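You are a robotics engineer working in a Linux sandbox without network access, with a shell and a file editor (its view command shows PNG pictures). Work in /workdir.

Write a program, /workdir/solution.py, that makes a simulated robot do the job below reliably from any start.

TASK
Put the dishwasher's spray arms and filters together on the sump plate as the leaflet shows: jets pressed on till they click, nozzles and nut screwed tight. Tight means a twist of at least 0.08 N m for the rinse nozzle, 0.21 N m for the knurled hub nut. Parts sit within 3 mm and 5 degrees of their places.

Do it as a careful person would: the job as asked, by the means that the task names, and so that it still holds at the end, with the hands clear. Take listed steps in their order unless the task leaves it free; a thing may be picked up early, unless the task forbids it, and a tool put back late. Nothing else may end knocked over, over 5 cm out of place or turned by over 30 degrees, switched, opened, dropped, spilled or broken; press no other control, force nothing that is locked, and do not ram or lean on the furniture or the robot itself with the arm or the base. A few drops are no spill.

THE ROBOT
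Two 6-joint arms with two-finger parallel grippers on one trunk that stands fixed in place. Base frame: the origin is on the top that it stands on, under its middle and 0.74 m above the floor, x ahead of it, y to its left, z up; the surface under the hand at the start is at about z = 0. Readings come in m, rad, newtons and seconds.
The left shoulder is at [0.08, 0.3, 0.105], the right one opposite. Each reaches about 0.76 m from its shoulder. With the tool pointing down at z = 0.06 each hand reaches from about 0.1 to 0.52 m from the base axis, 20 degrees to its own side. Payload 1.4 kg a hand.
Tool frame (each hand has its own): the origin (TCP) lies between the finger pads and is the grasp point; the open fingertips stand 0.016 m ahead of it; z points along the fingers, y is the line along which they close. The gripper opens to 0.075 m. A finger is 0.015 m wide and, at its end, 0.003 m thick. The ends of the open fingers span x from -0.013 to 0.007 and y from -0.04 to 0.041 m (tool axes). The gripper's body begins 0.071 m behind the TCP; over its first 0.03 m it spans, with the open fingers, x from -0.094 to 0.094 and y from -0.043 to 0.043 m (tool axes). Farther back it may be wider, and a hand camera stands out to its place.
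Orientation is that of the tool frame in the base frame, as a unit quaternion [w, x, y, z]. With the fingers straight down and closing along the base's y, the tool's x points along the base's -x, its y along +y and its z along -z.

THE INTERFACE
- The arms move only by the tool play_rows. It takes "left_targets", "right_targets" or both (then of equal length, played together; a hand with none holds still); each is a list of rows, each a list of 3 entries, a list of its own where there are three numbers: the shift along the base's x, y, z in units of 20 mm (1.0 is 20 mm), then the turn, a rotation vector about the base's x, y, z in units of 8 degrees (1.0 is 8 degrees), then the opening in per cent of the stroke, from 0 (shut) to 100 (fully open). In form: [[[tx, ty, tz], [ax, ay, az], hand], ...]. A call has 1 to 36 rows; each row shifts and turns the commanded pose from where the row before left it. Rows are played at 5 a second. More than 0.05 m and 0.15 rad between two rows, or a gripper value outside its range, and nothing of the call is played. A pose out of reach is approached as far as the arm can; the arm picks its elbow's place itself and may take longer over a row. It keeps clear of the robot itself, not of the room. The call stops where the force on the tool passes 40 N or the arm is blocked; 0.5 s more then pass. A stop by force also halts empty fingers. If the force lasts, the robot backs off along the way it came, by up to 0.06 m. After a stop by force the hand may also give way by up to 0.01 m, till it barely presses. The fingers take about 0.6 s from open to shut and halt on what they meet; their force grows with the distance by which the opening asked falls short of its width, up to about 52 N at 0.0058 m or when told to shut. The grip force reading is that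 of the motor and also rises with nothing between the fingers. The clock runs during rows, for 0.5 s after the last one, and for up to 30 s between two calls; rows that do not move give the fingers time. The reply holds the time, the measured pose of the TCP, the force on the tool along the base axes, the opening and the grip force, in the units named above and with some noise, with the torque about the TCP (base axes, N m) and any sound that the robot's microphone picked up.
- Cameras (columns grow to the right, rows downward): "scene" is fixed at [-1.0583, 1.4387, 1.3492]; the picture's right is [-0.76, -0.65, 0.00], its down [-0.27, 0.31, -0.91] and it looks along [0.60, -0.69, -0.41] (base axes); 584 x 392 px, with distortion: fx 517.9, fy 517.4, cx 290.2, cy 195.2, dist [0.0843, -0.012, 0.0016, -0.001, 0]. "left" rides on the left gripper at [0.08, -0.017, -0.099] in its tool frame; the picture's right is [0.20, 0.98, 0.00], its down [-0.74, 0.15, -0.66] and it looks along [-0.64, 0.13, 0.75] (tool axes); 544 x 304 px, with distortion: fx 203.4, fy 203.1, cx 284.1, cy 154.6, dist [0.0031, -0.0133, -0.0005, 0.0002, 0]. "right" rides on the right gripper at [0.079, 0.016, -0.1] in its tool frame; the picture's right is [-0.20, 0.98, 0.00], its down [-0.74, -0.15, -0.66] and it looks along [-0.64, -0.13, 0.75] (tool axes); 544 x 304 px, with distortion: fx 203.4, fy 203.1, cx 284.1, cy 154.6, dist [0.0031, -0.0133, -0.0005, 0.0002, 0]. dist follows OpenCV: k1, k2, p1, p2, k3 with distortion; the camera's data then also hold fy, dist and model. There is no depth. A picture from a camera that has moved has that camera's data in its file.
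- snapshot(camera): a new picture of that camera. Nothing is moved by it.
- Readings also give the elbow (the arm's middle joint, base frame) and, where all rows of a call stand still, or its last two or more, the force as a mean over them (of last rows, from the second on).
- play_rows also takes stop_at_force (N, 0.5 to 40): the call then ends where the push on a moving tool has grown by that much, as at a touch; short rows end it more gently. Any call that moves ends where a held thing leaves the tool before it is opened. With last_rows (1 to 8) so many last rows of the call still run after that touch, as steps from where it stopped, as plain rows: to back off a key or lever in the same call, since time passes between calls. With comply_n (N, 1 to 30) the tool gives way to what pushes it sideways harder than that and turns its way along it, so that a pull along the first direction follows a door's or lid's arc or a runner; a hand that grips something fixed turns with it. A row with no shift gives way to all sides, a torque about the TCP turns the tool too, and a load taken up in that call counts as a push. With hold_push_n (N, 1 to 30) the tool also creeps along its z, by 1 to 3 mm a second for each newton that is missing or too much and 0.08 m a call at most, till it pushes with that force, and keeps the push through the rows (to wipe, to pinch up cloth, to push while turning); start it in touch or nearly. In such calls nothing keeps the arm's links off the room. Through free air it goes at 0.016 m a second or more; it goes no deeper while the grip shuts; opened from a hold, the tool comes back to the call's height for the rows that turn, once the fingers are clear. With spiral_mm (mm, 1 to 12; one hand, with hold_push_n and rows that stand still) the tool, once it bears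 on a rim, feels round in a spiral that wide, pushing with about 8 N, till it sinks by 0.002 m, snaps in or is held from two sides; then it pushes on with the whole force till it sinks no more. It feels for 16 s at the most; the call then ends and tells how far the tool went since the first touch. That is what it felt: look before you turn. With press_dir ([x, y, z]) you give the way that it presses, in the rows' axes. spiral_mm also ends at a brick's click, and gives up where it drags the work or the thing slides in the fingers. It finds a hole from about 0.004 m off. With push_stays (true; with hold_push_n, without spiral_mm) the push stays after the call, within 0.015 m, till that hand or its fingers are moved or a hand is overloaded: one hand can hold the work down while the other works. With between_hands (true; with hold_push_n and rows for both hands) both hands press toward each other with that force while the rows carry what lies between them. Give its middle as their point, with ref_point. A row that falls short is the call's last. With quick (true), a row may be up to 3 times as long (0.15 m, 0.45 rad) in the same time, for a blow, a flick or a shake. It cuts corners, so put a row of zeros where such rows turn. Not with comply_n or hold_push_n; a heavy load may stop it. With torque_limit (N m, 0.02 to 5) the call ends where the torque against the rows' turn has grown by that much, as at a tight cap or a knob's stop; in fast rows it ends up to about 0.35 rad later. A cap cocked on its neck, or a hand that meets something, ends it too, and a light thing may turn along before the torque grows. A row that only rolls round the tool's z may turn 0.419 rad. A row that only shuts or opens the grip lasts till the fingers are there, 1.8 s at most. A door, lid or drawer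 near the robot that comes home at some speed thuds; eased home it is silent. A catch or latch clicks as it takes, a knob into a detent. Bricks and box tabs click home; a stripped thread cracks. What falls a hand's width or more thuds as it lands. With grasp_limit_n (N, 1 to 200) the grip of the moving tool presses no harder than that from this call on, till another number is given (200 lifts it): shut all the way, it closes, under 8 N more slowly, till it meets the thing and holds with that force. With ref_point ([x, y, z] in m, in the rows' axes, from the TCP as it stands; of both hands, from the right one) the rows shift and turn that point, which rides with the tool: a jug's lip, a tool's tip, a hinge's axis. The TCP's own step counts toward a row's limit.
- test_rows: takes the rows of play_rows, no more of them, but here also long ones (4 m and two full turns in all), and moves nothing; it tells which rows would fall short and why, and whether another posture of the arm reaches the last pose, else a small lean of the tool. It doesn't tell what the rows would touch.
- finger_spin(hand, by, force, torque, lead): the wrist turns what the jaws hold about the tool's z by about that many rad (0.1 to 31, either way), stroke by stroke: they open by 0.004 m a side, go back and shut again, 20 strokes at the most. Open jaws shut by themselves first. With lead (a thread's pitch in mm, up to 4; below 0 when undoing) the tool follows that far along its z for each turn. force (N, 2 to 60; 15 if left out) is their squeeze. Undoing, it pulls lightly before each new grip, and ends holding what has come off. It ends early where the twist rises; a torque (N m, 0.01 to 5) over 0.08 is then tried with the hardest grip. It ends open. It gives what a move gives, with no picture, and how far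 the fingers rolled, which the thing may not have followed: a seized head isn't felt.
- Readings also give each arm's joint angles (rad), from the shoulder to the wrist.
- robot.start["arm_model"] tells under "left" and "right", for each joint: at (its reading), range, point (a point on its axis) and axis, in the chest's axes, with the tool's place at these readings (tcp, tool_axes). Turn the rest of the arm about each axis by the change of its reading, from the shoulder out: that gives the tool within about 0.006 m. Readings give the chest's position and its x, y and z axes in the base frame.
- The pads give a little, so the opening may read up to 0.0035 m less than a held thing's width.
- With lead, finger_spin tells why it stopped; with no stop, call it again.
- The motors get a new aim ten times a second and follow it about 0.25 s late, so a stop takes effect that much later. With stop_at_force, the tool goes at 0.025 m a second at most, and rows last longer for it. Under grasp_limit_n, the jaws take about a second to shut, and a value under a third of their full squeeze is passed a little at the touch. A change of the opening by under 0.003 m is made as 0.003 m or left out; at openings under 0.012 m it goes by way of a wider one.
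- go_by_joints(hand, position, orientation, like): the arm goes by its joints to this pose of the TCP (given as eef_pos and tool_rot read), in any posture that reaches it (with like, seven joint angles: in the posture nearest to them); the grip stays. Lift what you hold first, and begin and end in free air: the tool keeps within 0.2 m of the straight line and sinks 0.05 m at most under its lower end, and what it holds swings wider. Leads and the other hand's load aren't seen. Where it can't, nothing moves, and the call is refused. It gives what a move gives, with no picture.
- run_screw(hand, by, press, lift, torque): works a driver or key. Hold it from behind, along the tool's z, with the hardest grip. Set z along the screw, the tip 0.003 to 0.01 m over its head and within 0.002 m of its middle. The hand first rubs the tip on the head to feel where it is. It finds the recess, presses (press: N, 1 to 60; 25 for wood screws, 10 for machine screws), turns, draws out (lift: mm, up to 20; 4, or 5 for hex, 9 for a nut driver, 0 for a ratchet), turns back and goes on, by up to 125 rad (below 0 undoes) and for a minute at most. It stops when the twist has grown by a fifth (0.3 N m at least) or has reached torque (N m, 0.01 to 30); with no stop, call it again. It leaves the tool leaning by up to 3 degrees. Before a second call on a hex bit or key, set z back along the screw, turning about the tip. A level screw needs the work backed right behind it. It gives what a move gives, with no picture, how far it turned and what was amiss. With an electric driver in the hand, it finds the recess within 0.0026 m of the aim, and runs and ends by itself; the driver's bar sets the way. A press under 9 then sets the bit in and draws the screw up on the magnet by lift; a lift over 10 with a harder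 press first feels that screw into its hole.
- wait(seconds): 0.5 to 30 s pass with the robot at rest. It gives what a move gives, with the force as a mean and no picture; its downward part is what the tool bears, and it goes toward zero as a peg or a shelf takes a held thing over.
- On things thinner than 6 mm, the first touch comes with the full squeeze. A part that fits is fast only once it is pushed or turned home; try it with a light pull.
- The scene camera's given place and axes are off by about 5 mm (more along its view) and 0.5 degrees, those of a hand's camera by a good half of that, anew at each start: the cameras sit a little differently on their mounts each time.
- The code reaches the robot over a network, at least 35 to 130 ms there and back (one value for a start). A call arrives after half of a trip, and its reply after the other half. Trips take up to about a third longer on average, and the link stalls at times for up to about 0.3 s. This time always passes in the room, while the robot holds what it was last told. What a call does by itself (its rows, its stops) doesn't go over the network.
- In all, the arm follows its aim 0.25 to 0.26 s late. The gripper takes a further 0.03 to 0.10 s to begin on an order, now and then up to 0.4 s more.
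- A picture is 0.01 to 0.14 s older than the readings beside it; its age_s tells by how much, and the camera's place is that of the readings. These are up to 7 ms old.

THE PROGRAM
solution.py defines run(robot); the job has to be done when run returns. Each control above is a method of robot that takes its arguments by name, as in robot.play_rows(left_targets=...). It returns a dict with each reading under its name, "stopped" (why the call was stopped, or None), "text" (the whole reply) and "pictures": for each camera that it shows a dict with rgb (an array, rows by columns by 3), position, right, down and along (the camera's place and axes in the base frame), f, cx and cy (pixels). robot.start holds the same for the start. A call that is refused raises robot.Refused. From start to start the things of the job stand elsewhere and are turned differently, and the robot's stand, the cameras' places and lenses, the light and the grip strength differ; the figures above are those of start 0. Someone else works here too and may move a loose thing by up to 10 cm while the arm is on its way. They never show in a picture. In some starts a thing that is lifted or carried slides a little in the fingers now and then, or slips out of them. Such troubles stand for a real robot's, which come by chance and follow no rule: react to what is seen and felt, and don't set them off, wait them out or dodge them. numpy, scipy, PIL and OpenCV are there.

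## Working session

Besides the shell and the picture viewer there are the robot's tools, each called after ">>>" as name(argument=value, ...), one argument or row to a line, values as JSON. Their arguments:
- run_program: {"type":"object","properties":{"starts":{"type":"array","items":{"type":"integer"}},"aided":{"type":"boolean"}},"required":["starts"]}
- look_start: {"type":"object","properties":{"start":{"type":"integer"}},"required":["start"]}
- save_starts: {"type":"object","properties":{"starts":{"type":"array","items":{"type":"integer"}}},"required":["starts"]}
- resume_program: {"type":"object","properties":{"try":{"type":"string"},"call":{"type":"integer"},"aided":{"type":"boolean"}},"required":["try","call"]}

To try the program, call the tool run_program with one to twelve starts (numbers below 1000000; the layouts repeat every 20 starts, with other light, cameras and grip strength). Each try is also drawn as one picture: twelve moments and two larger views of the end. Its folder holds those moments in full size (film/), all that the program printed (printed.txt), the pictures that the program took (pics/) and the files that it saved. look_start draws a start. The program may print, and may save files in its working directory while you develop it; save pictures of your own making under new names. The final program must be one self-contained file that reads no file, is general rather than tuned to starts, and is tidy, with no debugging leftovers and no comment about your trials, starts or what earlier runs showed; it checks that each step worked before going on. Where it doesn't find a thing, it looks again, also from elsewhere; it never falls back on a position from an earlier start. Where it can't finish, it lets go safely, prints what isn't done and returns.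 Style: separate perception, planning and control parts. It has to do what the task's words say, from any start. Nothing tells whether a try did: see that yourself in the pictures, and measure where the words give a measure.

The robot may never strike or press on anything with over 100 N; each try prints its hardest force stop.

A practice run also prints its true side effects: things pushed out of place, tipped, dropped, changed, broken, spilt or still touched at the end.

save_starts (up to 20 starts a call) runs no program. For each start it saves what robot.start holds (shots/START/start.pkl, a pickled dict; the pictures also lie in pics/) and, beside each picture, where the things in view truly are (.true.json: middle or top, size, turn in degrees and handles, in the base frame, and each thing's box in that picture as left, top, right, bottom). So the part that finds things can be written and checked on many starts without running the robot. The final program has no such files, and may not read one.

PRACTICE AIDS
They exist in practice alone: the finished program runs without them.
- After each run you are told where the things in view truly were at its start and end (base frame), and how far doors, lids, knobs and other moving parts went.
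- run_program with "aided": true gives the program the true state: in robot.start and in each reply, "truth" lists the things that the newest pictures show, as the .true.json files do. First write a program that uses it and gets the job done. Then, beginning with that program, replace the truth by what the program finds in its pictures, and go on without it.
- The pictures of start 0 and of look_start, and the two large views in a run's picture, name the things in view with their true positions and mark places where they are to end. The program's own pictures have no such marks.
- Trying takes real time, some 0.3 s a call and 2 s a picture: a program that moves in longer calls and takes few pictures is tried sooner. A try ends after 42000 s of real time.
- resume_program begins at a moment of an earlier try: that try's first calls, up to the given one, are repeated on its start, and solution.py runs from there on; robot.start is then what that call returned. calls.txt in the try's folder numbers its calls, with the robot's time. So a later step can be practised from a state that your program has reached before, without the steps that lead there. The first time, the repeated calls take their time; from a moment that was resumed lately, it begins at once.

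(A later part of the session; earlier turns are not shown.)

```bash
cd /workdir && ls && wc -l src/* && cat solution.py && cat tmp/stub.py && cat build.py
```

```text
build.py
dev
pics
runs
shots
solution.py
src
start0
tmp
   101 src/10_geometry.py
    70 src/15_kinematics.py
   252 src/20_shapes.py
    98 src/30_picture.py
   330 src/40_scene.py
   239 src/50_finder.py
   342 src/60_planner.py
   183 src/70_control.py
   134 src/80_station.py
   383 src/85_fitting.py
   208 src/90_job.py
  2340 total
import sys; sys.path.insert(0,'/workdir/dev')
from drops import *
def run(robot): harness(robot,resume=(25,226,18),body=series(5,[.3,.7,.9,.5],[0,0,0,60]))
import sys; sys.path.insert(0,'/workdir/dev')
from wrap import harness
def run(robot): harness(robot)
import glob,sys
src=''.join(open(f).read() for f in sorted(glob.glob('/workdir/src/[0-9]*.py')))
open('/workdir/dev/sol.py','w').write(src)
if 'final' in sys.argv: open('/workdir/solution.py','w').write(src)
```

```bash
cd /workdir && cat src/50_finder.py
```

```text
# ======================================================================== perception: finding things

class View:
    """A picture of what lies within the radius of a point, searched for shapes that rest on the floor."""

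    TILE = 120.     # within so wide a square a shape's outline changes little
    LARGE = 40.     # a shape that reaches farther from its middle is sought more coarsely

    def __init__(self, picture, hand, centre, radius):
        self.scene, self.picture, self.hand, self.centre, self.radius = hand.scene, picture, hand, centre, radius
        self._camera, self._tool = (inverse(hand.base.pose()) @ frame.pose() for frame in (hand.camera, hand.tool))
        self._fingers = hand.fingers.shape

    @property
    def camera(self):
        return self.hand.base.pose() @ self._camera

    @property
    def fingers(self):
        return self._fingers, self.hand.base.pose() @ self._tool

    def shows(self, points):
        points = transform(inverse(self.camera), points)
        return self.picture.contains(self.picture.project(points)) & (length(points[..., :2]) < 1.6 * points[..., 2])

    def _outline(self, shape, where, pivot, count):
        """Some of the edges that the shape shows at this pose, and its coloured patch, from the pivot."""
        eye = transform(inverse(where), self.camera[:3, 3])
        edges = shape.edges(eye)
        edges = edges[~shape.hides(eye, edges[:, :3] - eye)]
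        edges = edges[np.linspace(0, len(edges) - 1, min(count, len(edges))).astype(int)]
        outline = transform(where, edges[:, :3]) - pivot, edges[:, 3:] @ where[:3, :3].T, transform(where, shape.patch) - pivot
        return [each.astype(np.float32) for each in outline]

    def _scores(self, outline, colour, places, yaws, level):
        """How well an outline matches, with its pivot at each of these places and turned by each of the yaws."""
        view = inverse(self.camera)
        turns = np.swapaxes(view[:3, :3] @ Rotation.from_rotvec(yaws[:, None] * UP).as_matrix(), 1, 2).astype(np.float32)
        origins = transform(view, places)[:, None].astype(np.float32)
        points, stretches, patch = (each @ turns for each in outline)
        pixels = self.picture.project(points + origins)
        along = self.picture.project(points + origins + .2 * stretches) - pixels
        matches = self.picture.support(pixels, along[..., ::-1] * [1, -1], level).mean(1)
        return matches * (.25 + .75 * self.picture.has_colour(self.picture.project(patch + origins), colour).mean(1))

    def _sweep(self, shape, rest, span, period, places):
        """Scores the shape at places that lie close together, in all its turns: rows of score, place and turn."""
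        large, centre = span > self.LARGE, places.mean(0)
        bearings = np.arctan2(*(np.vstack([places, centre]) - self.camera[:3, 3]).T[1::-1])
        swing = (bearings[:-1] - bearings[-1]) * (not large)
        for yaw in np.arange(0, period, np.clip(5 / span, 4 * DEG, 20 * DEG)):
            outline = self._outline(shape, upright(*centre, yaw) @ rest, centre, 90 if large else 50)
            yield np.c_[self._scores(outline, shape.colour, places, swing, 1 + large), places, yaw + swing]

    def polish(self, shape, where):
        """The best pose near a rough one, at the same height and tilt."""
        outline, best = self._outline(shape, where, where[:3, 3], 150), np.r_[where[:3, 3], 0]
        span = length(outline[0][:, :2]).max()
        size = np.array([1, 1, 0, bool(shape.period or tilt_of(where) > .1) / span]) * (4 if span > self.LARGE else 1.5)
        for level, scale in ((1, 1), (1, .6), (0, .4), (0, .2)):
            trials = best + self.scene.random.standard_normal((120, 4)) * size * scale
            best = trials[np.argsort(-self._scores(outline, shape.colour, trials[:, :3], trials[:, 3], level))[:6]].mean(0)
        return moved(where, best[:3] - where[:3, 3], best[3] * UP)

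    def rate(self, shape, where, screens=()):
        """How well, from about 0 to 1, the shape matches at this pose, and how much of it can be seen there."""
        sight = Sight(self.picture, self.camera, shape, where, [self.fingers, *screens])
        patch = transform(where, shape.patch)
        patch = patch[self.shows(patch) & ~self.fingers[0].hides(*Sight.rays(self.camera, self.fingers[1], patch))]
        colours = self.picture.has_colour(self.picture.project(transform(inverse(self.camera), patch)), shape.colour)
        return sight.match(self.picture, sight.points) * min(1, .2 + colours.sum() / max(len(colours), 1)), sight.share

    def find(self, shape, count, tilt=0.):
        """The likeliest poses of the shape, if it rests at this tilt."""
        rest, period = shape.lying(tilt), 2 * np.pi if tilt else shape.period or 1e-3
        span = length(transform(rest, shape.points)[:, :2]).max()
        steps = np.arange(-self.radius, self.radius + 1, 7. if span > self.LARGE else 2.)
        places = np.stack(np.meshgrid(steps, steps, 0), -1).reshape(-1, 3)
        places = self.scene.floor(self.centre + places[length(places) <= self.radius]) * [1, 1, shape not in FLOORS]
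        places = places[self.shows(places + shape.height / 2 * UP)]
        if shape.colour != 'grey':
            patch = transform(rest, shape.patch[::2]) * (UP if period > 2 else 1)
            pixels = self.picture.project(transform(inverse(self.camera), places[:, None] + patch))
            places = places[self.picture.has_colour(pixels, shape.colour).mean(1) > .3]
        tiles = np.floor((places - self.centre) / self.TILE + .5) @ [100, 1, 0]
        grid = np.vstack([np.zeros((0, 5))] + [rows[rows[:, 0] > .08] for tile in np.unique(tiles)
                                               for rows in self._sweep(shape, rest, span, period, places[tiles == tile])])
        found = []
        while len(grid) and len(found) < count:
            best = grid[grid[:, 0].argmax(), 1:]
            found.append(self.polish(shape, upright(*best) @ rest))
            turned = np.abs(wrap(grid[:, 4] - best[3], period)) * span
            grid = grid[np.maximum(length(grid[:, 1:4] - best[:3]), turned) > min(span, 16)]
        return found


def triangulate(shape, where, first, views, screens):
    """The pose that best matches all views, from one that the first view shows but for its distance and slant."""
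    middle = transform(where, shape.height / 2 * UP)
    ray = (first.camera[:3, 3] - middle) / length(first.camera[:3, 3] - middle)
    along, size = np.outer(ray, ray), min(shape.reach + 15, 60) / 60
    mean, covariance = np.r_[10 * size * ray, 0, 0, 0], np.zeros((6, 6))
    covariance[:3, :3] = (4 ** 2 * np.eye(3) + 18 ** 2 * along) * size ** 2
    covariance[3:, 3:] = (12 ** 2 * np.eye(3) - 11 ** 2 * along) * DEG ** 2
    for level in (1 + int(size > .8), 1, 0):
        sights = [Sight(view.picture, view.camera, shape, where, [view.fingers, *screens]) for view in views]
        for count in (600, 300, 300, 300):
            trials = first.scene.random.multivariate_normal(mean, covariance, count)

            def tried(own_points):
                points = transform(where, own_points)
                return points + trials[:, None, :3] + np.cross(trials[:, None, 3:], points - middle)

            scores = 5 * (tried(shape.points[::2])[..., 2].min(1) + 2).clip(None, 0)     # it cannot sink into the table
            for view, sight in zip(views, sights):
                every = slice(0, None, 1 + len(sight.points) // 100)
                pixels = view.picture.project(transform(inverse(view.camera), tried(sight.own_points[every])))
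                scores += view.picture.support(pixels, sight.normals[every], level) @ sight.weights[every] * every.step
            best = trials[np.argsort(-scores)[:20]]
            mean, covariance = best.mean(0), np.cov(best.T) + .15 * covariance
        where = pose(place=mean[:3]) @ turned(where, middle, mean[3:])
        middle, mean, covariance = middle + mean[:3], np.zeros(6), 2 * covariance
    return where


def studs_evidence(shape, where, views, screens):
    """How clearly the views show the studs of a spray arm, or the knob of a cup, at this pose."""
    studs = Shape('studs', shape.colour, [solid for solid in shape.solids[1:] if isinstance(solid, Round)], shape.patch)
    matches, shares = np.transpose([view.rate(studs, where, [(shape, where), *screens]) for view in views])
    return matches @ shares / (shares.sum() + .2)


def right_way_up(shape, where, views, screens):
    """The pose, or that pose turned over: the two faces of a spray arm or a cup differ only by the studs."""
    if shape not in (*SPRAY_ARMS, CUP) or abs(where[2, 2]) < .5:
        return where
    over = where @ turned(np.eye(4), shape.solids[0].points().mean(0), [np.pi, 0, 0])
    down, up = sorted((where, over), key=lambda each: each[2, 2])
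    return up if studs_evidence(shape, up, views, screens) > .06 else down


def overlaps(shape, where, other, there, depth=.5):
    """Whether two shapes at these poses would reach into each other by more than the depth."""
    if length(where[:3, 3] - there[:3, 3]) > np.hypot(shape.reach, shape.height) + np.hypot(other.reach, other.height):
        return False
    if length(where[:3, 3] - there[:3, 3]) < 8:
        return True
    inner = transform(inverse(there) @ where, np.vstack([shape.points * [.8, .8, 1], shape.patch]))
    outer = transform(inverse(where) @ there, np.vstack([other.points * [.8, .8, 1], other.patch]))
    return min(other.distance(inner).min(), shape.distance(outer).min()) < -depth


def anchor(view, thing, unmoved):
    """Finds the plate or a tray in one picture, and by it the camera's place. Returns whether it is sure.

    A thing that is unmoved since the other hand saw it also tells how the two arms stand to each other.
    """
    scene, hand, shape = view.scene, view.hand, thing.shape
    others = [(other.shape, other.pose()) for other in scene.things if other.shape in FLOORS and other is not thing]
    poses = [where for where in view.find(shape, 10)
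             if not any(overlaps(shape, where, *other) for other in others)]
    before, deviation, results = scene.remember(), spread((12, 12, .1), (.05, .05, 4)), []
    for where in sorted(poses, key=lambda where: -np.prod(view.rate(shape, where)))[:6]:
        miss = untwist(inverse(thing.pose()) @ where)
        if unmoved and length(miss[:2]) < 45 and abs(miss[5]) < 8 * DEG:
            scene.constrain(thing, hand.camera, deviation + spread((0, 0, 99), (99, 99, 0)), miss)
        else:
            scene.stand(thing, where, deviation, hand.camera)
        for attempts in (2, 1):
            scene.observe(view.picture, hand, attempts)
        if thing.fit > .43 and thing.seen > .55:
            results.append((thing.fit * np.sqrt(thing.seen), scene.remember()))
        scene.recall(before)
    if results:
        scene.recall(max(results, key=lambda result: result[0])[1])
    return bool(results)


class Find:
    """A pose that a shape may have, rated over all the views that show it. It stands on the floor, or has fallen."""

    def __init__(self, shape, where, views, screens, fallen):
        self.shape, self.fallen, sightings = shape, fallen, []
        for view in views:
            if view.shows(transform(where, shape.patch)).any():
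                there = view.polish(shape, where)
                match, share = view.rate(shape, there, screens)
                nearness = min(1, 330 / length(view.camera[:3, 3] - there[:3, 3]))
                sightings.append((match, (share * nearness) ** 2, there, view.hand))
        evidence = sum(weight for _, weight, *_ in sightings)
        self.rating = sum(match * weight for match, weight, *_ in sightings) / (evidence + .5) * (.85 if fallen else 1)
        *_, self.pose, self.hand = max(sightings, key=lambda each: each[0] * each[1], default=(where, None))

    def enter(self, scene, thing):
        turn = min(15, 200 / self.shape.reach) * bool(self.shape.period)
        deviation = spread(2.5, 4) if self.fallen else spread((2.5, 2.5, .3), (.1, .1, turn + .01))
        scene.stand(thing, self.pose, deviation, self.hand.base)


def standing_finds(views, shape, count, known):
    poses = []
    for where in (where for view in views for where in view.find(shape, count + 5)):
        again = any(length(where[:3, 3] - there[:3, 3]) < 6 and
                    abs(wrap(yaw_of(where) - yaw_of(there), shape.period or 1e-3)) * shape.reach < 6 for there in poses)
        if not again and not any(overlaps(shape, where, *other) for other in known):
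            poses.append(where)
    return [Find(shape, where, views, known, False) for where in poses]


def fallen_finds(views, shape, count, known):
    finds = []
    for view, tilt in product(views, resting_tilts(shape)):
        poses = sorted(view.find(shape, count + 7, tilt), key=lambda where: -np.prod(view.rate(shape, where, known)))
        for where in (triangulate(shape, where, view, views, known) for where in poses[:count + 2]):
            if not any(overlaps(shape, where, *other, 4) for other in known):
                finds.append(Find(shape, where, views, known, True))
    return finds


def identify(scene, views, things, may_have_fallen, least_rating):
    """Enters into the scene those of the missing things that the views show, each at a place of its own."""
    known = [(thing.shape, thing.pose()) for thing in scene.things if thing.shape is not TRAY]
    shapes, finds, places = [thing.shape for thing in things], [], {}
    for shape in dict.fromkeys(shapes):
        finds += standing_finds(views, shape, shapes.count(shape), known)
        finds += fallen_finds(views, shape, shapes.count(shape), known) if may_have_fallen else []
    for find in sorted(finds, key=lambda find: -find.rating):
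        best = next((best for best in places if overlaps(find.shape, find.pose, best.shape, best.pose)), find)
        places.setdefault(best, {}).setdefault(find.shape, find)
    places = list(places.values())
    ratings = np.array([[place[shape].rating if shape in place else 0 for place in places] for shape in shapes])
    for row, column in zip(*linear_sum_assignment(ratings, maximize=True)):
        if ratings[row, column] > least_rating:
            find = places[column][shapes[row]]
            if may_have_fallen:
                find.pose = right_way_up(find.shape, find.pose, views, known)
            find.enter(scene, things[row])
```

```bash
cd /workdir && cat src/90_job.py src/80_station.py
```

```text
# ======================================================================== the job: the leaflet's steps

def leaflet(plate, wash_arm, rinse_arm):
    """The seats, in the order of the leaflet's steps.

    Jets and nozzles come in an order that leaves the hand room to lean and keeps the light rinse arm balanced.
    """
    def on_spindle(shape, z, yaw=0., **more):
        ledges = [top - z for top in (SPINDLE_TOP, SPINDLE_STEP) if top > z]
        return Seat(shape, plate, upright(0, 0, z, yaw), ledges, **more)

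    wash, rinse = on_spindle(WASH_ARM, 64, 90 * DEG), on_spindle(RINSE_ARM, 106, 35 * DEG)
    inner, outer = NOZZLE_STUDS
    return [*(Seat(CUP, plate, upright(*place, 8), [12]) for place in SEATS),
            Seat(PIPE, plate, upright(*SOCKET, 8), [18]),
            on_spindle(BUSH, 52, low=8),
            wash,
            *(Seat(JET, wash_arm, upright(side * x, 0, 17.6), [7.7], rest=1, low=1.5, carrier=wash)
              for side in (1, -1) for x in JET_STUDS[::-1]),
            on_spindle(SLEEVE, 82),
            rinse,
            *(Seat(NOZZLE, rinse_arm, upright(x, 0, 13.7), [7.7], rest=2, low=1.5, carrier=rinse)
              for x in (-inner, outer, -outer, inner)),
            on_spindle(COLLAR, 121),
            on_spindle(NUT, 129, rest=8, low=3)]


class Job:
    TRIES = 7
    TRUE = 1.3 * DEG    # how nearly a spray arm should point the right way

    def __init__(self, robot):
        self.station = Station(robot)
        self.scene, self.planner = self.station.scene, self.station.planner
        self.plate, wash_arm, rinse_arm = (Thing(self.scene, shape) for shape in (PLATE, WASH_ARM, RINSE_ARM))
        self.seats, self.plans_tried = leaflet(self.plate, wash_arm, rinse_arm), []
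        self.parts = [{WASH_ARM: wash_arm, RINSE_ARM: rinse_arm}.get(seat.shape) or Thing(self.scene, seat.shape)
                      for seat in self.seats]
        self.spray_seats = self.station.spray_seats = [seat for seat in self.seats if seat.shape in SPRAY_ARMS]

    def persist(self, step, seat):
        """Tries a step until it works; before each new try, what has gone missing is found again."""
        self.plans_tried = []
        for tries_left in reversed(range(self.TRIES)):
            try:
                self.find_missing()
                return step(seat)
            except Trouble as trouble:
                if not tries_left:
                    raise
                print('Trying again, because %s.' % trouble)
                if isinstance(trouble, Moved):
                    side = 'left' if self.plate.place[1] > 0 else 'right'
                    self.station.find_base(self.station.use(side), self.plate, self.plate.place, 130)

    def find_missing(self):
        for part in self.parts:
            if part not in self.scene.things:
                for seat in self.seats:
                    if seat.part is part:
                        seat.clear()
                self.station.seek([part], [part.place])

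    def choose(self, plans, purpose):
        """The best of the plans; those like one that has failed count for less."""
        if not plans:
            raise Trouble('no hand can ' + purpose)
        self.plans_tried.append(min(plans, key=lambda plan: plan.cost + sum(map(plan.resembles, self.plans_tried))))
        return self.plans_tried[-1]

    def stand_up(self, part, seat):
        """Moves a part that cannot be taken for its seat as it lies to a free spot, and finds it there."""
        fitting = Fitting(self.station, self.choose(self.planner.pickups(part), 'pick up the ' + part.shape.name), seat)
        try:
            fitting.take()
            if upturned(part):
                fitting.hand_over()
        finally:
            fitting.leave()
        self.find_missing()

    def fill(self, seat):
        """Brings a part to the seat, unless one is on it already."""
        if seat.part:
            return
        if seat.carrier and abs(seat.carrier.misalignment) > 15 * DEG:
            self.align(seat.carrier)
        seated = [other.part for other in self.seats]
        parts = [part for part in self.parts if part.shape is seat.shape and part not in seated]
        plans = self.planner.bringings(parts, seat)
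        if not plans:
            self.stand_up(parts[len(self.plans_tried) % len(parts)], seat)
            plans = self.planner.bringings(parts, seat)
        fitting = Fitting(self.station, self.choose(plans, 'bring the %s to its seat' % seat.shape.name), seat)
        try:
            fitting.take()
            fitting.insert()
        finally:
            fitting.leave()
        fitting.confirm()

    def fasten(self, seat):
        """Presses or screws the part on, with the hand that does it best."""
        self.fill(seat)
        if seat.fastened:
            return
        plan = self.choose(self.planner.fastenings(seat), 'fasten the %s' % seat.shape.name)
        fitting = Fitting(self.station, plan, seat)
        try:
            fitting.take()
            if seat.shape is JET:
                fitting.press()
            else:
                print('The %s is tight at %.2f N m.' % (seat.shape.name, fitting.screw()))
        finally:
            fitting.let_go()
        fitting.confirm()

    def align(self, seat):
        """Turns a spray arm until it points as the leaflet shows, with the fingers loosely around its last part."""
        ends = [other for other in self.seats if other.carrier is seat and other.fastened]
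        ends = sorted(ends, key=lambda end: -abs(end.local[0, 3]))[:2]
        for _ in range(4 + int(abs(seat.misalignment) / (20 * DEG))):
            if abs(seat.misalignment) < self.TRUE or not ends:
                return
            plans = self.planner.nudges(ends, seat.part.place, np.clip(seat.misalignment, -20 * DEG, 20 * DEG))
            if not plans:
                break
            self.nudge(seat, min(plans, key=lambda plan: plan.cost))
        if abs(seat.misalignment) > 3 * DEG:
            raise Trouble('the %s does not point the right way' % seat.shape.name)

    def nudge(self, seat, plan):
        arm, grip, cage = self.station.use(plan.side), GRIPS[plan.part.shape], 2 * plan.part.shape.reach + 2

        def around(rise=0.):
            return shifted(grip.tools(plan.part.pose(), plan.taking, plan.lean), rise * UP)

        arm.open(grip.opening)
        self.station.go(arm, around(30))
        if not self.station.shows_spray_arm(self.station.look(arm), arm, seat):
            raise Moved('the %s is not where it was' % seat.shape.name)
        try:
            arm.glide(around(20))
            self.station.look(arm)
            arm.glide(around(2))
            arm.settle(around(2), .8, 3)
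            arm.open(cage)
            angle = np.clip(seat.misalignment, -20 * DEG, 20 * DEG)
            play = np.sign(angle) * (cage - grip.width) / 2.5 / abs(plan.part.local[0, 3])
            arm.follow([turned(around(2), seat.part.place, turn * UP)
                        for turn in np.linspace(0, angle + play, int(abs(angle) / DEG) + 4)[1:]])
            self.station.level(seat, angle, 3.)
        finally:
            arm.open(grip.opening)
            arm.lift(25)
        self.station.look(arm, 2)

    def inspect(self):
        """Looks the work over from both sides. Notes how the spray arms point, and which parts are gone."""
        fits = {seat.part: [] for seat in self.seats}
        for side in self.station.arms:
            arm = self.station.use(side)
            for picture in islice(self.station.tour(arm, self.plate.place + 60 * UP), 2):
                self.station.take_in(picture, arm)
                for part in fits:
                    fits[part] += [part.fit] * (part.seen > .6)
        for seat in self.seats:
            if len(fits[seat.part]) > 1 and max(fits[seat.part]) < .12:
                self.scene.lose(seat.part)
                seat.clear()

    def assemble(self):
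        self.station.survey(self.plate, self.parts)
        for round_ in range(5):
            for seat in (seat for seat in self.seats if not seat.fastened):
                if seat.shape in (SLEEVE, COLLAR):
                    self.persist(self.align, self.spray_seats[seat.shape is COLLAR])
                self.persist(self.fill, seat)
                self.persist(self.fasten, seat)
            self.inspect()
            if all(seat.fastened for seat in self.seats):
                if all(abs(seat.misalignment) < self.TRUE * (1.2 + round_ / 2) for seat in self.spray_seats):
                    return
                for seat in self.spray_seats:
                    self.persist(self.align, seat)
        raise Trouble('the work does not stay as the leaflet shows')

    def withdraw(self):
        """Takes both hands clear of the work."""
        for arm in self.station.arms.values():
            try:
                self.station.park(arm)
            except Trouble as trouble:
                print('A hand stays where it is, because %s.' % trouble)


def run(robot):
    job = Job(robot)
    try:
        job.assemble()
        print('Everything is fitted.')
    except Trouble as trouble:
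        print('Stopped, because %s.' % trouble)
        print('Not done:', ', '.join(seat.shape.name for seat in job.seats if not seat.fastened) or 'pointing the spray arms')
    job.withdraw()


# ======================================================================== the job: looking and getting about

SHIFTED = spread((6, 6, 0), (0, 0, 4))          # how far a thing may have been pushed on the table
TIPPED = spread((1, .5, 1), (.5, 4, 1))         # how far a spray arm may give way under a part
SLID = spread((3, .1, 3), (.3, 5, .3))          # how far a part may have slid between the pads


class Station:
    """The two arms, and what they know of the things on the table."""

    MIDDLE = np.array([310., 0, 0])     # of the table between the two arms

    def __init__(self, robot):
        self.scene = Scene(robot.start)
        self.link, self.planner = Link(robot, self.scene), Planner(self.scene)
        self.arms = {side: Arm(self.link, side) for side in self.scene.hands}
        self.spray_seats = []
        for side, hand in self.scene.hands.items():
            self.scene.observe(Picture(robot.start['pictures'][side]), hand)

    def go(self, arm, goal):
        arm.travel(self.planner.path(arm.hand, arm.posture_for(goal, None)))
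        if length(arm.tool[:3, 3] - goal[:3, 3]) > 20:
            raise Trouble('the %s arm did not get to its goal' % arm.side)

    def tries_to_go(self, arm, goal):
        """Goes to the goal if it can, and returns whether it got there."""
        try:
            self.go(arm, goal)
        except Trouble:
            return False
        return True

    def park(self, arm):
        outward = np.sign(arm.kinematics.base[1])
        goal = tool_pose(arm.kinematics.base + [120, 150 * outward, 95], 50 * DEG * outward, 20 * DEG)
        if length(arm.tool[:3, 3] - goal[:3, 3]) > 30:
            self.go(arm, goal)

    def other(self, side):
        return self.arms['left' if side == 'right' else 'right']

    def use(self, side):
        """One arm, once the other is out of its way."""
        self.park(self.other(side))
        return self.arms[side]

    def look(self, arm, attempts=1):
        picture = self.link.picture(arm.side)
        self.scene.observe(picture, arm.hand, attempts)
        return picture

    def shows(self, picture, arm, thing, deviation):
        """Whether the picture bears out that the thing is in its place, or within the deviation of it."""
        if thing.fit < .27:
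            self.scene.reconsider(picture, arm.hand, thing, deviation)
        return thing.fit > .17

    def level(self, seat, turn=0., doubt=5.):
        """Takes the spray arm on this seat to lie level, and to have turned by about so much."""
        where = upright(*seat.local[:3, 3], yaw_of(seat.part.local) + turn)
        self.scene.put(seat.part, seat.on, where, spread(.3, (.3, .3, doubt)))

    def shows_spray_arm(self, picture, arm, seat):
        """Whether the picture shows the spray arm on this seat, however far it has turned."""
        if seat.part.fit < .33 or not seat.part.seen:
            view, turns = View(picture, arm.hand, seat.part.place, 0), np.arange(-90, 90, 1.5) * DEG
            before, fit, where = self.scene.remember(), seat.part.fit * bool(seat.part.seen), seat.part.pose()
            matches = [view.rate(seat.shape, upright(*where[:3, 3], yaw_of(where) + turn)) for turn in turns]
            self.level(seat, turns[np.argmax([match * share ** .3 for match, share in matches] * np.cos(turns / 2))], 2.)
            self.scene.observe(picture, arm.hand, 2)
            if seat.part.fit < max(fit, .22) or not seat.part.seen:
                self.scene.recall(before)
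        return seat.part.fit > .22 and seat.part.seen > 0

    def take_in(self, picture, arm):
        """Fits all that is known to a picture from afar. The spray arms may have been turned."""
        seats = [seat for seat in self.spray_seats if seat.part]
        for seat in seats:
            self.level(seat, doubt=2.)
        self.scene.observe(picture, arm.hand, 2)
        for seat in seats:
            if seat.part.seen > .2:
                self.shows_spray_arm(picture, arm, seat)

    def tour(self, arm, point):
        """Pictures of a point, from one side after another."""
        if arm.opening:
            arm.open(arm.STROKE)
        for goal in self.planner.views(arm.hand, point):
            if self.tries_to_go(arm, goal):
                yield self.link.picture(arm.side)

    def find_base(self, arm, thing, centre, radius, unmoved=False):
        """Finds the plate or a tray, and checks it from a second side."""
        tour = self.tour(arm, centre)
        if not any(anchor(View(picture, arm.hand, centre, radius), thing, unmoved) for picture in islice(tour, 6)):
            raise Trouble('the %s is not to be found' % thing.shape.name)
        for picture in islice(tour, 1):
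            self.scene.observe(picture, arm.hand, 2)

    def _views(self, centre, radius, count):
        arm, views = self.use('left' if centre[1] > 0 else 'right'), []
        for picture in islice(self.tour(arm, centre), count):
            self.take_in(picture, arm)
            views.append(View(picture, arm.hand, centre, radius))
        return views

    def seek(self, things, spots, radius=130, may_have_fallen=True):
        """Looks for missing things around these spots first, and then all over the table, and then again less strictly."""
        elsewhere = [np.array([x, y, 0.]) for x in (220, 400) for y in range(-540, 541, 180)]
        elsewhere.sort(key=lambda point: length(np.array(spots) - point).min())
        searches = [(spots, radius, 4)] + [([point], 130, 3) for point in elsewhere]
        for least_rating, (centres, radius, count) in product((.2 if may_have_fallen else .24, .14), searches):
            views = [view for centre in centres for view in self._views(centre * [1, 1, 0], radius, count)]
            identify(self.scene, views, things, may_have_fallen, least_rating)
            things = [thing for thing in things if thing not in self.scene.things]
            if not things:
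                return
        raise Trouble('not to be found: ' + ', '.join(thing.shape.name for thing in things))

    def survey(self, plate, parts):
        """Finds the plate, the tray on either side of it, and the parts."""
        trays = []
        for side, outward in (('left', 1), ('right', -1)):
            arm = self.use(side)
            self.find_base(arm, plate, plate.place if trays else self.MIDDLE, 200, unmoved=bool(trays))
            trays.insert(0, Thing(self.scene, TRAY))
            self.find_base(arm, trays[0], plate.place + [0, 310 * outward, 0], 150)
        self.seek(parts, [tray.place for tray in trays], 200, may_have_fallen=False)
        across = trays[1].place - trays[0].place
        self.planner.keep_out = LEAFLET, upright(*trays[0].place + across / 2, np.arctan2(-across[0], across[1]))
```

```bash
cd /workdir && cat src/30_picture.py; cat tmp/f3.py; cat tmp/t1.sh; cat dev/wrap.py dev/drops.py
```

```text
# ======================================================================== perception: one picture

class Picture:
    """A hand camera's picture: its lens, its edges and its colours."""

    DIRECTIONS = 12
    BLURS = (1., 2.2, 5.)

    def __init__(self, data):
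        self.rgb = data['rgb']
        self.size = np.array(self.rgb.shape[1::-1])
        self.focus, self.centre = np.float32([data['f'], data['fy']]), np.float32([data['cx'], data['cy']])
        self.distortion = [float(term) for term in data['dist']]
        axes = np.array([data['right'], data['down'], data['along']]).T
        self.read_pose = pose(Rotation.from_matrix(axes).as_matrix(), 1000 * np.array(data['position']))
        self.smooth = cv2.GaussianBlur(self.rgb.astype(np.float32), (0, 0), .5)
        self.ridge, self.angle = self._thin_edges()
        self.maps = {}

    def project(self, points):
        """The pixels of points in the camera's frame."""
        depth = np.maximum(points[..., 2], 1.)
        x, y = points[..., 0] / depth, points[..., 1] / depth
        k1, k2, p1, p2, k3 = self.distortion
        r = np.minimum(x * x + y * y, 3.)
        gain = 1 + r * (k1 + r * (k2 + r * k3)) + 2 * p1 * y + 2 * p2 * x
        return np.stack([x * gain + p2 * r, y * gain + p1 * r], -1) * self.focus + self.centre

    def contains(self, pixels, border=4):
        return np.all((pixels > border) & (pixels < self.size - 1 - border), axis=-1)

    def _indices(self, pixels):
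        columns, rows = np.moveaxis((pixels + .5).astype(np.int32), -1, 0)
        return rows.clip(0, self.size[1] - 1), columns.clip(0, self.size[0] - 1)

    def _thin_edges(self):
        """The strength, from 0 to 1, of the edge at each pixel, and the direction of its normal."""
        image = cv2.GaussianBlur(np.sqrt(self.rgb + np.float32(8)), (0, 0), .8)
        dx, dy = cv2.Sobel(image, -1, 1, 0), cv2.Sobel(image, -1, 0, 1)
        xx, yy, xy = (dx * dx).sum(2), (dy * dy).sum(2), (dx * dy).sum(2)
        strength, angle = np.sqrt(np.hypot(xx - yy, 2 * xy)), np.arctan2(2 * xy, xx - yy) / 2
        rows, columns = np.indices(strength.shape, np.float32)
        beside = [cv2.remap(strength, columns + k * np.cos(angle), rows + k * np.sin(angle), cv2.INTER_LINEAR)
                  for k in (1, -1)]
        grain = np.percentile(strength, 30)
        return (strength >= np.maximum(*beside)) * ((strength - 2.5 * grain) / (2 + 2 * grain)).clip(0, 1), angle

    def _support_maps(self, blur):
        """For each direction, how near to an edge with that normal each pixel is, in per cent."""
        for k in range(self.DIRECTIONS):
            edges = (self.ridge * np.cos(self.angle - k * np.pi / self.DIRECTIONS) ** 12).astype(np.float32)
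            near = np.minimum(2.5 * blur ** 1.15 * cv2.GaussianBlur(edges, (0, 0), blur), 1)
            yield np.rint(100 * (near - 2 * cv2.blur(edges, (31, 31)))).astype(np.int8)

    def support(self, pixels, normals, level):
        """How well, from about 0 to 1, the picture has edges at these pixels; a higher level is more lenient."""
        if level not in self.maps:
            self.maps[level] = np.array(list(self._support_maps(self.BLURS[level])))
        direction = np.rint(np.arctan2(normals[..., 1], normals[..., 0]) * self.DIRECTIONS / np.pi).astype(int)
        return self.maps[level][(direction % self.DIRECTIONS, *self._indices(pixels))] * self.contains(pixels, 1) / 100

    def _colours(self):
        """For each colour, where the picture shows it, once the camera's colour cast is taken out."""
        image = cv2.GaussianBlur(self.smooth, (0, 0), .9) + 4
        pixels = image[::3, ::3].reshape(-1, 3)
        pixels, gains = pixels[(pixels.min(1) > 70) & (pixels.max(1) < 255)], np.ones(3)
        for limit in (.3, .2, .14):
            pale = pixels[np.ptp(pixels * gains, axis=1) < limit * pixels.max(1)]
            gains = pale.mean() / pale.mean(0) if len(pale) > 100 else gains
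        red, green, blue = np.moveaxis(image * gains, 2, 0)
        high, low = np.max([red, green, blue], 0), np.min([red, green, blue], 0)
        around = cv2.medianBlur(high.clip(0, 255).astype(np.uint8), 71)
        grey = high - low < .22 * high + 6
        return dict(golden=(blue < .55 * green) & (green < red), blue=(blue > 1.5 * red) & (blue > 1.15 * green),
                    green=(green > 1.25 * red) & (green > 1.1 * blue), grey=grey, white=grey & (high > .75 * around),
                    dark=(high - low < .3 * high + 8) & (high < .75 * around))

    def has_colour(self, pixels, colour):
        if colour not in self.maps:
            self.maps.update(self._colours())
        return self.maps[colour][self._indices(pixels)]

    def nearest_edges(self, pixels, normals, reach):
        """The offset along each normal of the best edge within reach, to a fraction of a pixel, and its strength."""
        offsets = np.arange(-np.ceil(2 * reach) - 2, np.ceil(2 * reach) + 3) / 2
        along, colours = normals[:, ::-1] * [1, -1], 0
        for shift in (-.8, 0, .8):
            grid = (pixels + shift * along)[:, None] + offsets[:, None] * normals[:, None]
            colours += cv2.remap(self.smooth, grid.astype(np.float32), None, cv2.INTER_CUBIC,
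                                 borderMode=cv2.BORDER_REPLICATE) / 3
        slope = np.sqrt(((colours[:, 2:] - colours[:, :-2]) ** 2).mean(2))
        before, peak, after = slope[:, :-2], slope[:, 1:-1], slope[:, 2:]
        places = offsets[2:-2] + .25 * (before - after) / np.minimum(before - 2 * peak + after, -1e-6)
        peak = peak * ((peak >= before) & (peak > after))
        best = np.arange(len(pixels)), np.argmax(peak * np.exp(-.5 * (places / (.6 * reach)) ** 2), axis=1)
        return places[best] * (peak[best] > 0), peak[best]
from f1 import *
sc,views,things,T=load(glob.glob('/workdir/runs/%s/views_%s.pkl'%tuple(sys.argv[1:3]))[0]); S=things[0].shape
known=[(x.shape,x.pose()) for x in sc.things if x.shape is not TRAY]
fs=sorted(fallen_finds(views,S,1,known)+standing_finds(views,S,1,known),key=lambda f:-f.rating); f=fs[0]; ims=[]
print([(transform(x.pose,S.height/2*UP).round().tolist(),round(tilt_of(x.pose)/DEG),round(x.rating,2)) for x in fs[:6]])
for v in views:
    w=v.polish(S,f.pose); si=Sight(v.picture,v.camera,S,w,[v.fingers,*known]); P=v.picture; px=P.project(si.points); s=4
    pp=P.project(transform(inverse(v.camera)@w,S.patch))
    print('match %.2f'%si.match(P,si.points),{c:round(P.has_colour(pp,c).mean(),2) for c in (S.colour,'grey')},(w-f.pose)[:3,3])
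    im=cv2.resize(P.rgb[:,:,::-1].astype('u1'),None,fx=s,fy=s,interpolation=cv2.INTER_CUBIC); sup=P.support(px,si.normals,0)
    for p,a in zip(px,sup): cv2.circle(im,tuple(np.round(((p+.5)*s-.5)*16).astype(int)),14,(0,255,0) if a>.3 else (0,0,255),-1,cv2.LINE_AA,4)
    c=((pp.mean(0))*s).astype(int); im=np.pad(im,((160,160),(160,160),(0,0))); ims.append(im[max(c[1],0):c[1]+320,max(c[0],0):c[0]+320][::-1,::-1])
cv2.imwrite('g.png',np.hstack([cv2.resize(i,(320,320)) for i in ims if i.size]))
#!/bin/bash
# last run's trace, briefly
d=$(ls -d /workdir/runs/*/ | tail -1); grep -v "spray scan\|STEP\| aim \|felt rise" $d/trace.txt | uniq -f2 | cut -c1-${1:-210} | sed 's/the commanded pose is now the measured one//; s/  */ /g'
"""dev harness: runs sol.run with tracing"""
import sys; sys.path.insert(0,'/workdir/dev')
import dbg
from dbg import *
import sol, traceback, os
def harness(robot,resume=None,body=None):
    rec=Rec(robot); out=open('trace.txt','w'); looks=[]; t0=time.process_time()
    call=lambda: rec.first+len(rec.log)-1
    def now():
        for n,k,r in rec.log[::-1]:
            if 't' in r: return r['t']
    def say(*a): print('[%d %.0fs]'%(call(),now()),*a,file=out,flush=True)
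    dbg.say=say
    def truth(thing):
        for n,k,r in rec.log[:-8:-1]:
            T=[t for t in r.get('truth',[]) if t['name']==thing.shape.name]
            if T:
                t=min(T,key=lambda t:length(np.array(t['centre'][:2])*1e3-thing.place[:2]))
                return '(true %s z%s yaw %s tilt %s)'%(np.array(t['centre'][:2])*1e3,np.array(t['foot_top_z'])*1e3,t['yaw'],t['tilt'])
        return ''
    def patch(cls,name,after=None,before=None):
        f0=getattr(cls,name)
        def f(self,*a,**k):
            if before: before(self,*a,**k)
            try: r=f0(self,*a,**k)
            except Trouble as e:
                if not getattr(e,'said',0) and not isinstance(e,Snug): say('  TROUBLE in',name,':',e); e.said=1
                raise
            if after: after(self,r,*a,**k)
            return r
        setattr(cls,name,f)
    def note(sc,r,pic,hand,*a,**k):
        if looks and looks[-1][0]==call(): looks.pop()
        looks.append((call(),hand.side,hand.camera.pose(),hand.tool.pose(),hand.gap,[(t.shape.name,t.pose(),t.fit,t.seen) for t in sc.things]))
    patch(Scene,'observe',note)
    st={}
    def rb(sc,pic,hand,thing,*a,**k): st['r']=(thing.pose(),thing.fit)
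    def ra(sc,r,pic,hand,thing,*a,**k):
        note(sc,r,pic,hand)
        if thing.fit!=st['r'][1]: say('  reconsidered',thing.shape.name,'%.2f->%.2f'%(st['r'][1],thing.fit),untwist(inverse(st['r'][0])@thing.pose())*[1,1,1,57,57,57])
    patch(Scene,'reconsider',ra,rb)
    def heard(l,r,*a,**k):
        s=[x[:150] for x in sounds(l.reply) if x and 'torque grew' not in x and 'stops so far' not in x.lower()]
        if s: say('  robot:',s)
    patch(Link,'play',heard)
    F=lambda f:'fit %.2f/%.2f on %.2f/%.2f'%(f.part.fit,f.part.seen,f.seat.on.fit,f.seat.on.seen)
    rel=lambda f:untwist(inverse(f.seat.pose())@f.part.pose())*[1,1,1,57,57,57]
    patch(Station,'find_base',lambda s,r,arm,thing,*a,**k:say('base',arm.side,thing.shape.name,thing.place,'%.2f'%thing.fit))
    patch(sol,'identify',lambda sc,r,views,things,fallen,least:say('identify',len(views),'views:',' '.join('%s(%d,%d)'%(t.shape.name.split()[-1][:3],*t.place[:2])+fallen*(' middle %s tilt %.0f rating %s %s'%(transform(t.pose(),t.shape.height/2*UP).round(),tilt_of(t.pose())/DEG,st.get('rating'),truth(t))) if t in sc.things else t.shape.name+' MISSING '+truth(t) for t in things)),
          lambda sc,views,things,fallen,least:fallen and dbg._P(open('views_%d.pkl'%call(),'wb')).dump((sc,views,things,[r.get('truth',[]) for n,k,r in rec.log[-8:]])))
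    patch(sol,'studs_evidence',lambda s,r,*a:say('  studs %.2f'%r))
    patch(Fitting,'hand_over',lambda f,r:say(' handed over to',f.arm.side,'gap %.1f fit %.2f'%(f.arm.hand.gap,f.part.fit),f.part.place.round(),truth(f.part)))
    patch(Find,'enter',lambda f,r,*a:st.update(rating='%.2f%s'%(f.rating,'F'*f.fallen)))
    patch(Fitting,'set_down',lambda f,r:f.held and f.part is not f.seat.part and say(' set down at',f.part.place.round(),'tilt %.0f lean %.0f'%(tilt_of(f.part.pose())/DEG,tilt_of(f.arm.tool)/DEG),truth(f.part)))
    patch(Fitting,'__init__',lambda f,r,*a:say(' plan',f.plan.side,'cost %.1f lean %.0f take %.0f fit %.0f swing %.0f'%(f.plan.cost,f.plan.lean/DEG,wrap(f.plan.taking)/DEG,wrap(f.plan.fitting or 0)/DEG,f.plan.swing/DEG),'from',f.part.place.round()))
    patch(Fitting,'_check_part',lambda f,r:st.setdefault('c',[]).append('%.2f/%.2f'%(f.part.fit,f.part.seen)))
    patch(Fitting,'_look_at_grip',lambda f,r:st.setdefault('c',[]).append('grip'))
    def sb(s,pic,arm,seat): st['sp']=(seat.part.fit,seat.part.seen,seat.misalignment)
    def sa(s,r,pic,arm,seat):
        note(s.scene,r,pic,arm.hand)
        if st['sp'][0]<.33 or st['sp'][1]<.1: say('  spray scan',r,'%.2f/%.2f %.1f -> %.2f/%.2f %.1f'%(*st['sp'][:2],st['sp'][2]/DEG,seat.part.fit,seat.part.seen,seat.misalignment/DEG),truth(seat.part))
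    patch(Station,'shows_spray_arm',sa,sb)
    patch(Fitting,'take',lambda f,r:say(' took',st.pop('c',0),'gap %.1f'%f.arm.hand.gap,'fit %.2f'%f.part.fit,'in hand',transform(inverse(f.arm.tool),f.part.place)))
    patch(Fitting,'_hover',lambda f,r,rise,aim:say(' aim',np.array(aim)[:2],'at',rel(f)[:5],F(f),truth(f.part),truth(f.seat.on)))
    patch(Fitting,'_felt_rise',lambda f,r:say('  felt rise %.1f'%r,truth(f.part)))
    patch(Fitting,'_feel_round',None,lambda f,rise,aim:say('  feel round at %.1f'%rise))
    patch(Fitting,'_deepen',None,lambda f,d:say('  lowered False, deepen %.1f'%d) if sys._getframe(2).f_code.co_name=='_pass' else 0)
    patch(Fitting,'press',lambda f,r:say(' pressed',st.get('F'),truth(f.part)))
    patch(Arm,'follow',lambda a,r,goals,force=0,*x,**k:st.update(F=max(force,st.get('F',0))))
    patch(Fitting,'_stroke',lambda f,r,*a:st.setdefault('s',[]).append('%d/%.2f/%s'%(f._angle/DEG,f.arm.twist,truth(f.seat.on).split('yaw ')[-1].split('.')[0] if f.seat.carrier else '')))
    patch(Fitting,'screw',lambda f,r:say(' tight %.2f'%r,'after %.0f'%(f.seat.turned/DEG),' '.join(st.pop('s',[])),truth(f.part)))
    patch(Fitting,'confirm',lambda f,r:say(' placed',rel(f),F(f),'support',untwist(f.seat.on.local)[3:]/DEG,truth(f.part),truth(f.seat.on) if f.seat.carrier else ''))
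    for n in ('insert','let_go'): patch(Fitting,n)
    def step(job,seat,what):
        if seat.part and (what=='fill' or seat.fastened) or what=='fasten' and not seat.part: return
        st.clear(); n=save_state(job,rec) if not os.path.exists('state_%d.pkl'%call()) else call()
        say('STEP',job.seats.index(seat),seat.shape.name,what,'cpu %.0f'%(time.process_time()-t0))
    patch(Job,'fill',None,lambda j,s:step(j,s,'fill')); patch(Job,'fasten',None,lambda j,s:step(j,s,'fasten'))
    patch(Job,'nudge',lambda j,r,seat,plan:say(' nudged to %.1f'%(seat.misalignment/DEG),'fit %.2f'%seat.part.fit,truth(seat.part)),lambda j,seat,plan:say(' nudge',seat.shape.name,'%.1f'%(seat.misalignment/DEG),plan.side,'lean %.0f'%(plan.lean/DEG)))
    patch(Job,'inspect',lambda j,r:say('inspected',[round(s.misalignment/DEG,1) for s in j.spray_seats],' '.join('%.2f'%s.part.fit for s in j.seats)))
    class Stop(Exception): pass
    seek0=Station.seek
    def seek(*a,**k):
        try: return seek0(*a,**k)
        except Trouble as e: raise Stop(str(e))
    Station.seek=seek
    patch(Job,'align'); patch(Station,'go')
    try:
        if resume:
            job=load_state(*resume[:2],rec,*resume[2:]); job.station.link.robot=rec; open('first.txt','w').write(str(resume[1]))
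            job.station.spray_seats=job.spray_seats
            for seat in job.seats: seat.stops=getattr(seat,'stops',[])
            if body: return body(job)
            Station.survey=lambda *a:None; sol.Job=lambda robot:job
        sol.run(rec)
    except Stop as e: say('STOP',e); print('dev stop:',e)
    except Exception: say('CRASH',traceback.format_exc()); raise
    finally:
        say('END cpu %.0f'%(time.process_time()-t0)); rec.save(); pickle.dump(looks,open('looks.pkl','wb'))
"""dev: forced drops"""
from wrap import *
def drop(job,seat,share,seed,tilt=0):
    """takes a part, carries it some of the way and opens the hand"""
    rnd=np.random.default_rng(seed); ins=Fitting.insert
    def insert(f):
        arm=f.arm; arm.lift(28); path=[arm.posture]+f.station.planner.path(arm.hand,arm.posture_for(f._holding(seat.entry+12),None))
        s=np.r_[0,np.cumsum(length(np.diff(path,axis=0)))]; at=share*s[-1]
        end=np.array([np.interp(at,s,c) for c in np.transpose(path)])
        arm.travel([p for p,x in zip(path[1:],s[1:]) if x<at]+[end])
        if tilt:
            for _ in range(30):
                goal=turned(shifted(arm.tool,15*UP),f.part.place,rotation([0,0,rnd.uniform(0,7)])@[tilt*DEG,0,0])
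                if arm.hand.posture_for(goal)[1]>3*DEG and f.station.planner.clearance(arm.hand,goal[None],arm.hand.gap,loaded=True)[0]>8 and f.station.tries_to_go(arm,goal): break
        dbg.say('DROP',f.part.shape.name,'at',f.part.place.round())
        arm.open(f.grip.width+4); arm.open(f.grip.width+4); f.scene.lose(f.part); raise Dropped()
    Fitting.insert=insert
    try: job.persist(job.fill,seat)
    except Dropped: pass
    finally: Fitting.insert=ins
class Dropped(Exception): pass
def series(index,shares,tilts=None,seed=0):
    def body(job):
        seat=job.seats[index]
        for k,share in enumerate(shares): drop(job,seat,share,seed+k,tilts[k] if tilts else 0)
        job.persist(job.fill,seat); job.persist(job.fasten,seat)
    return body
```

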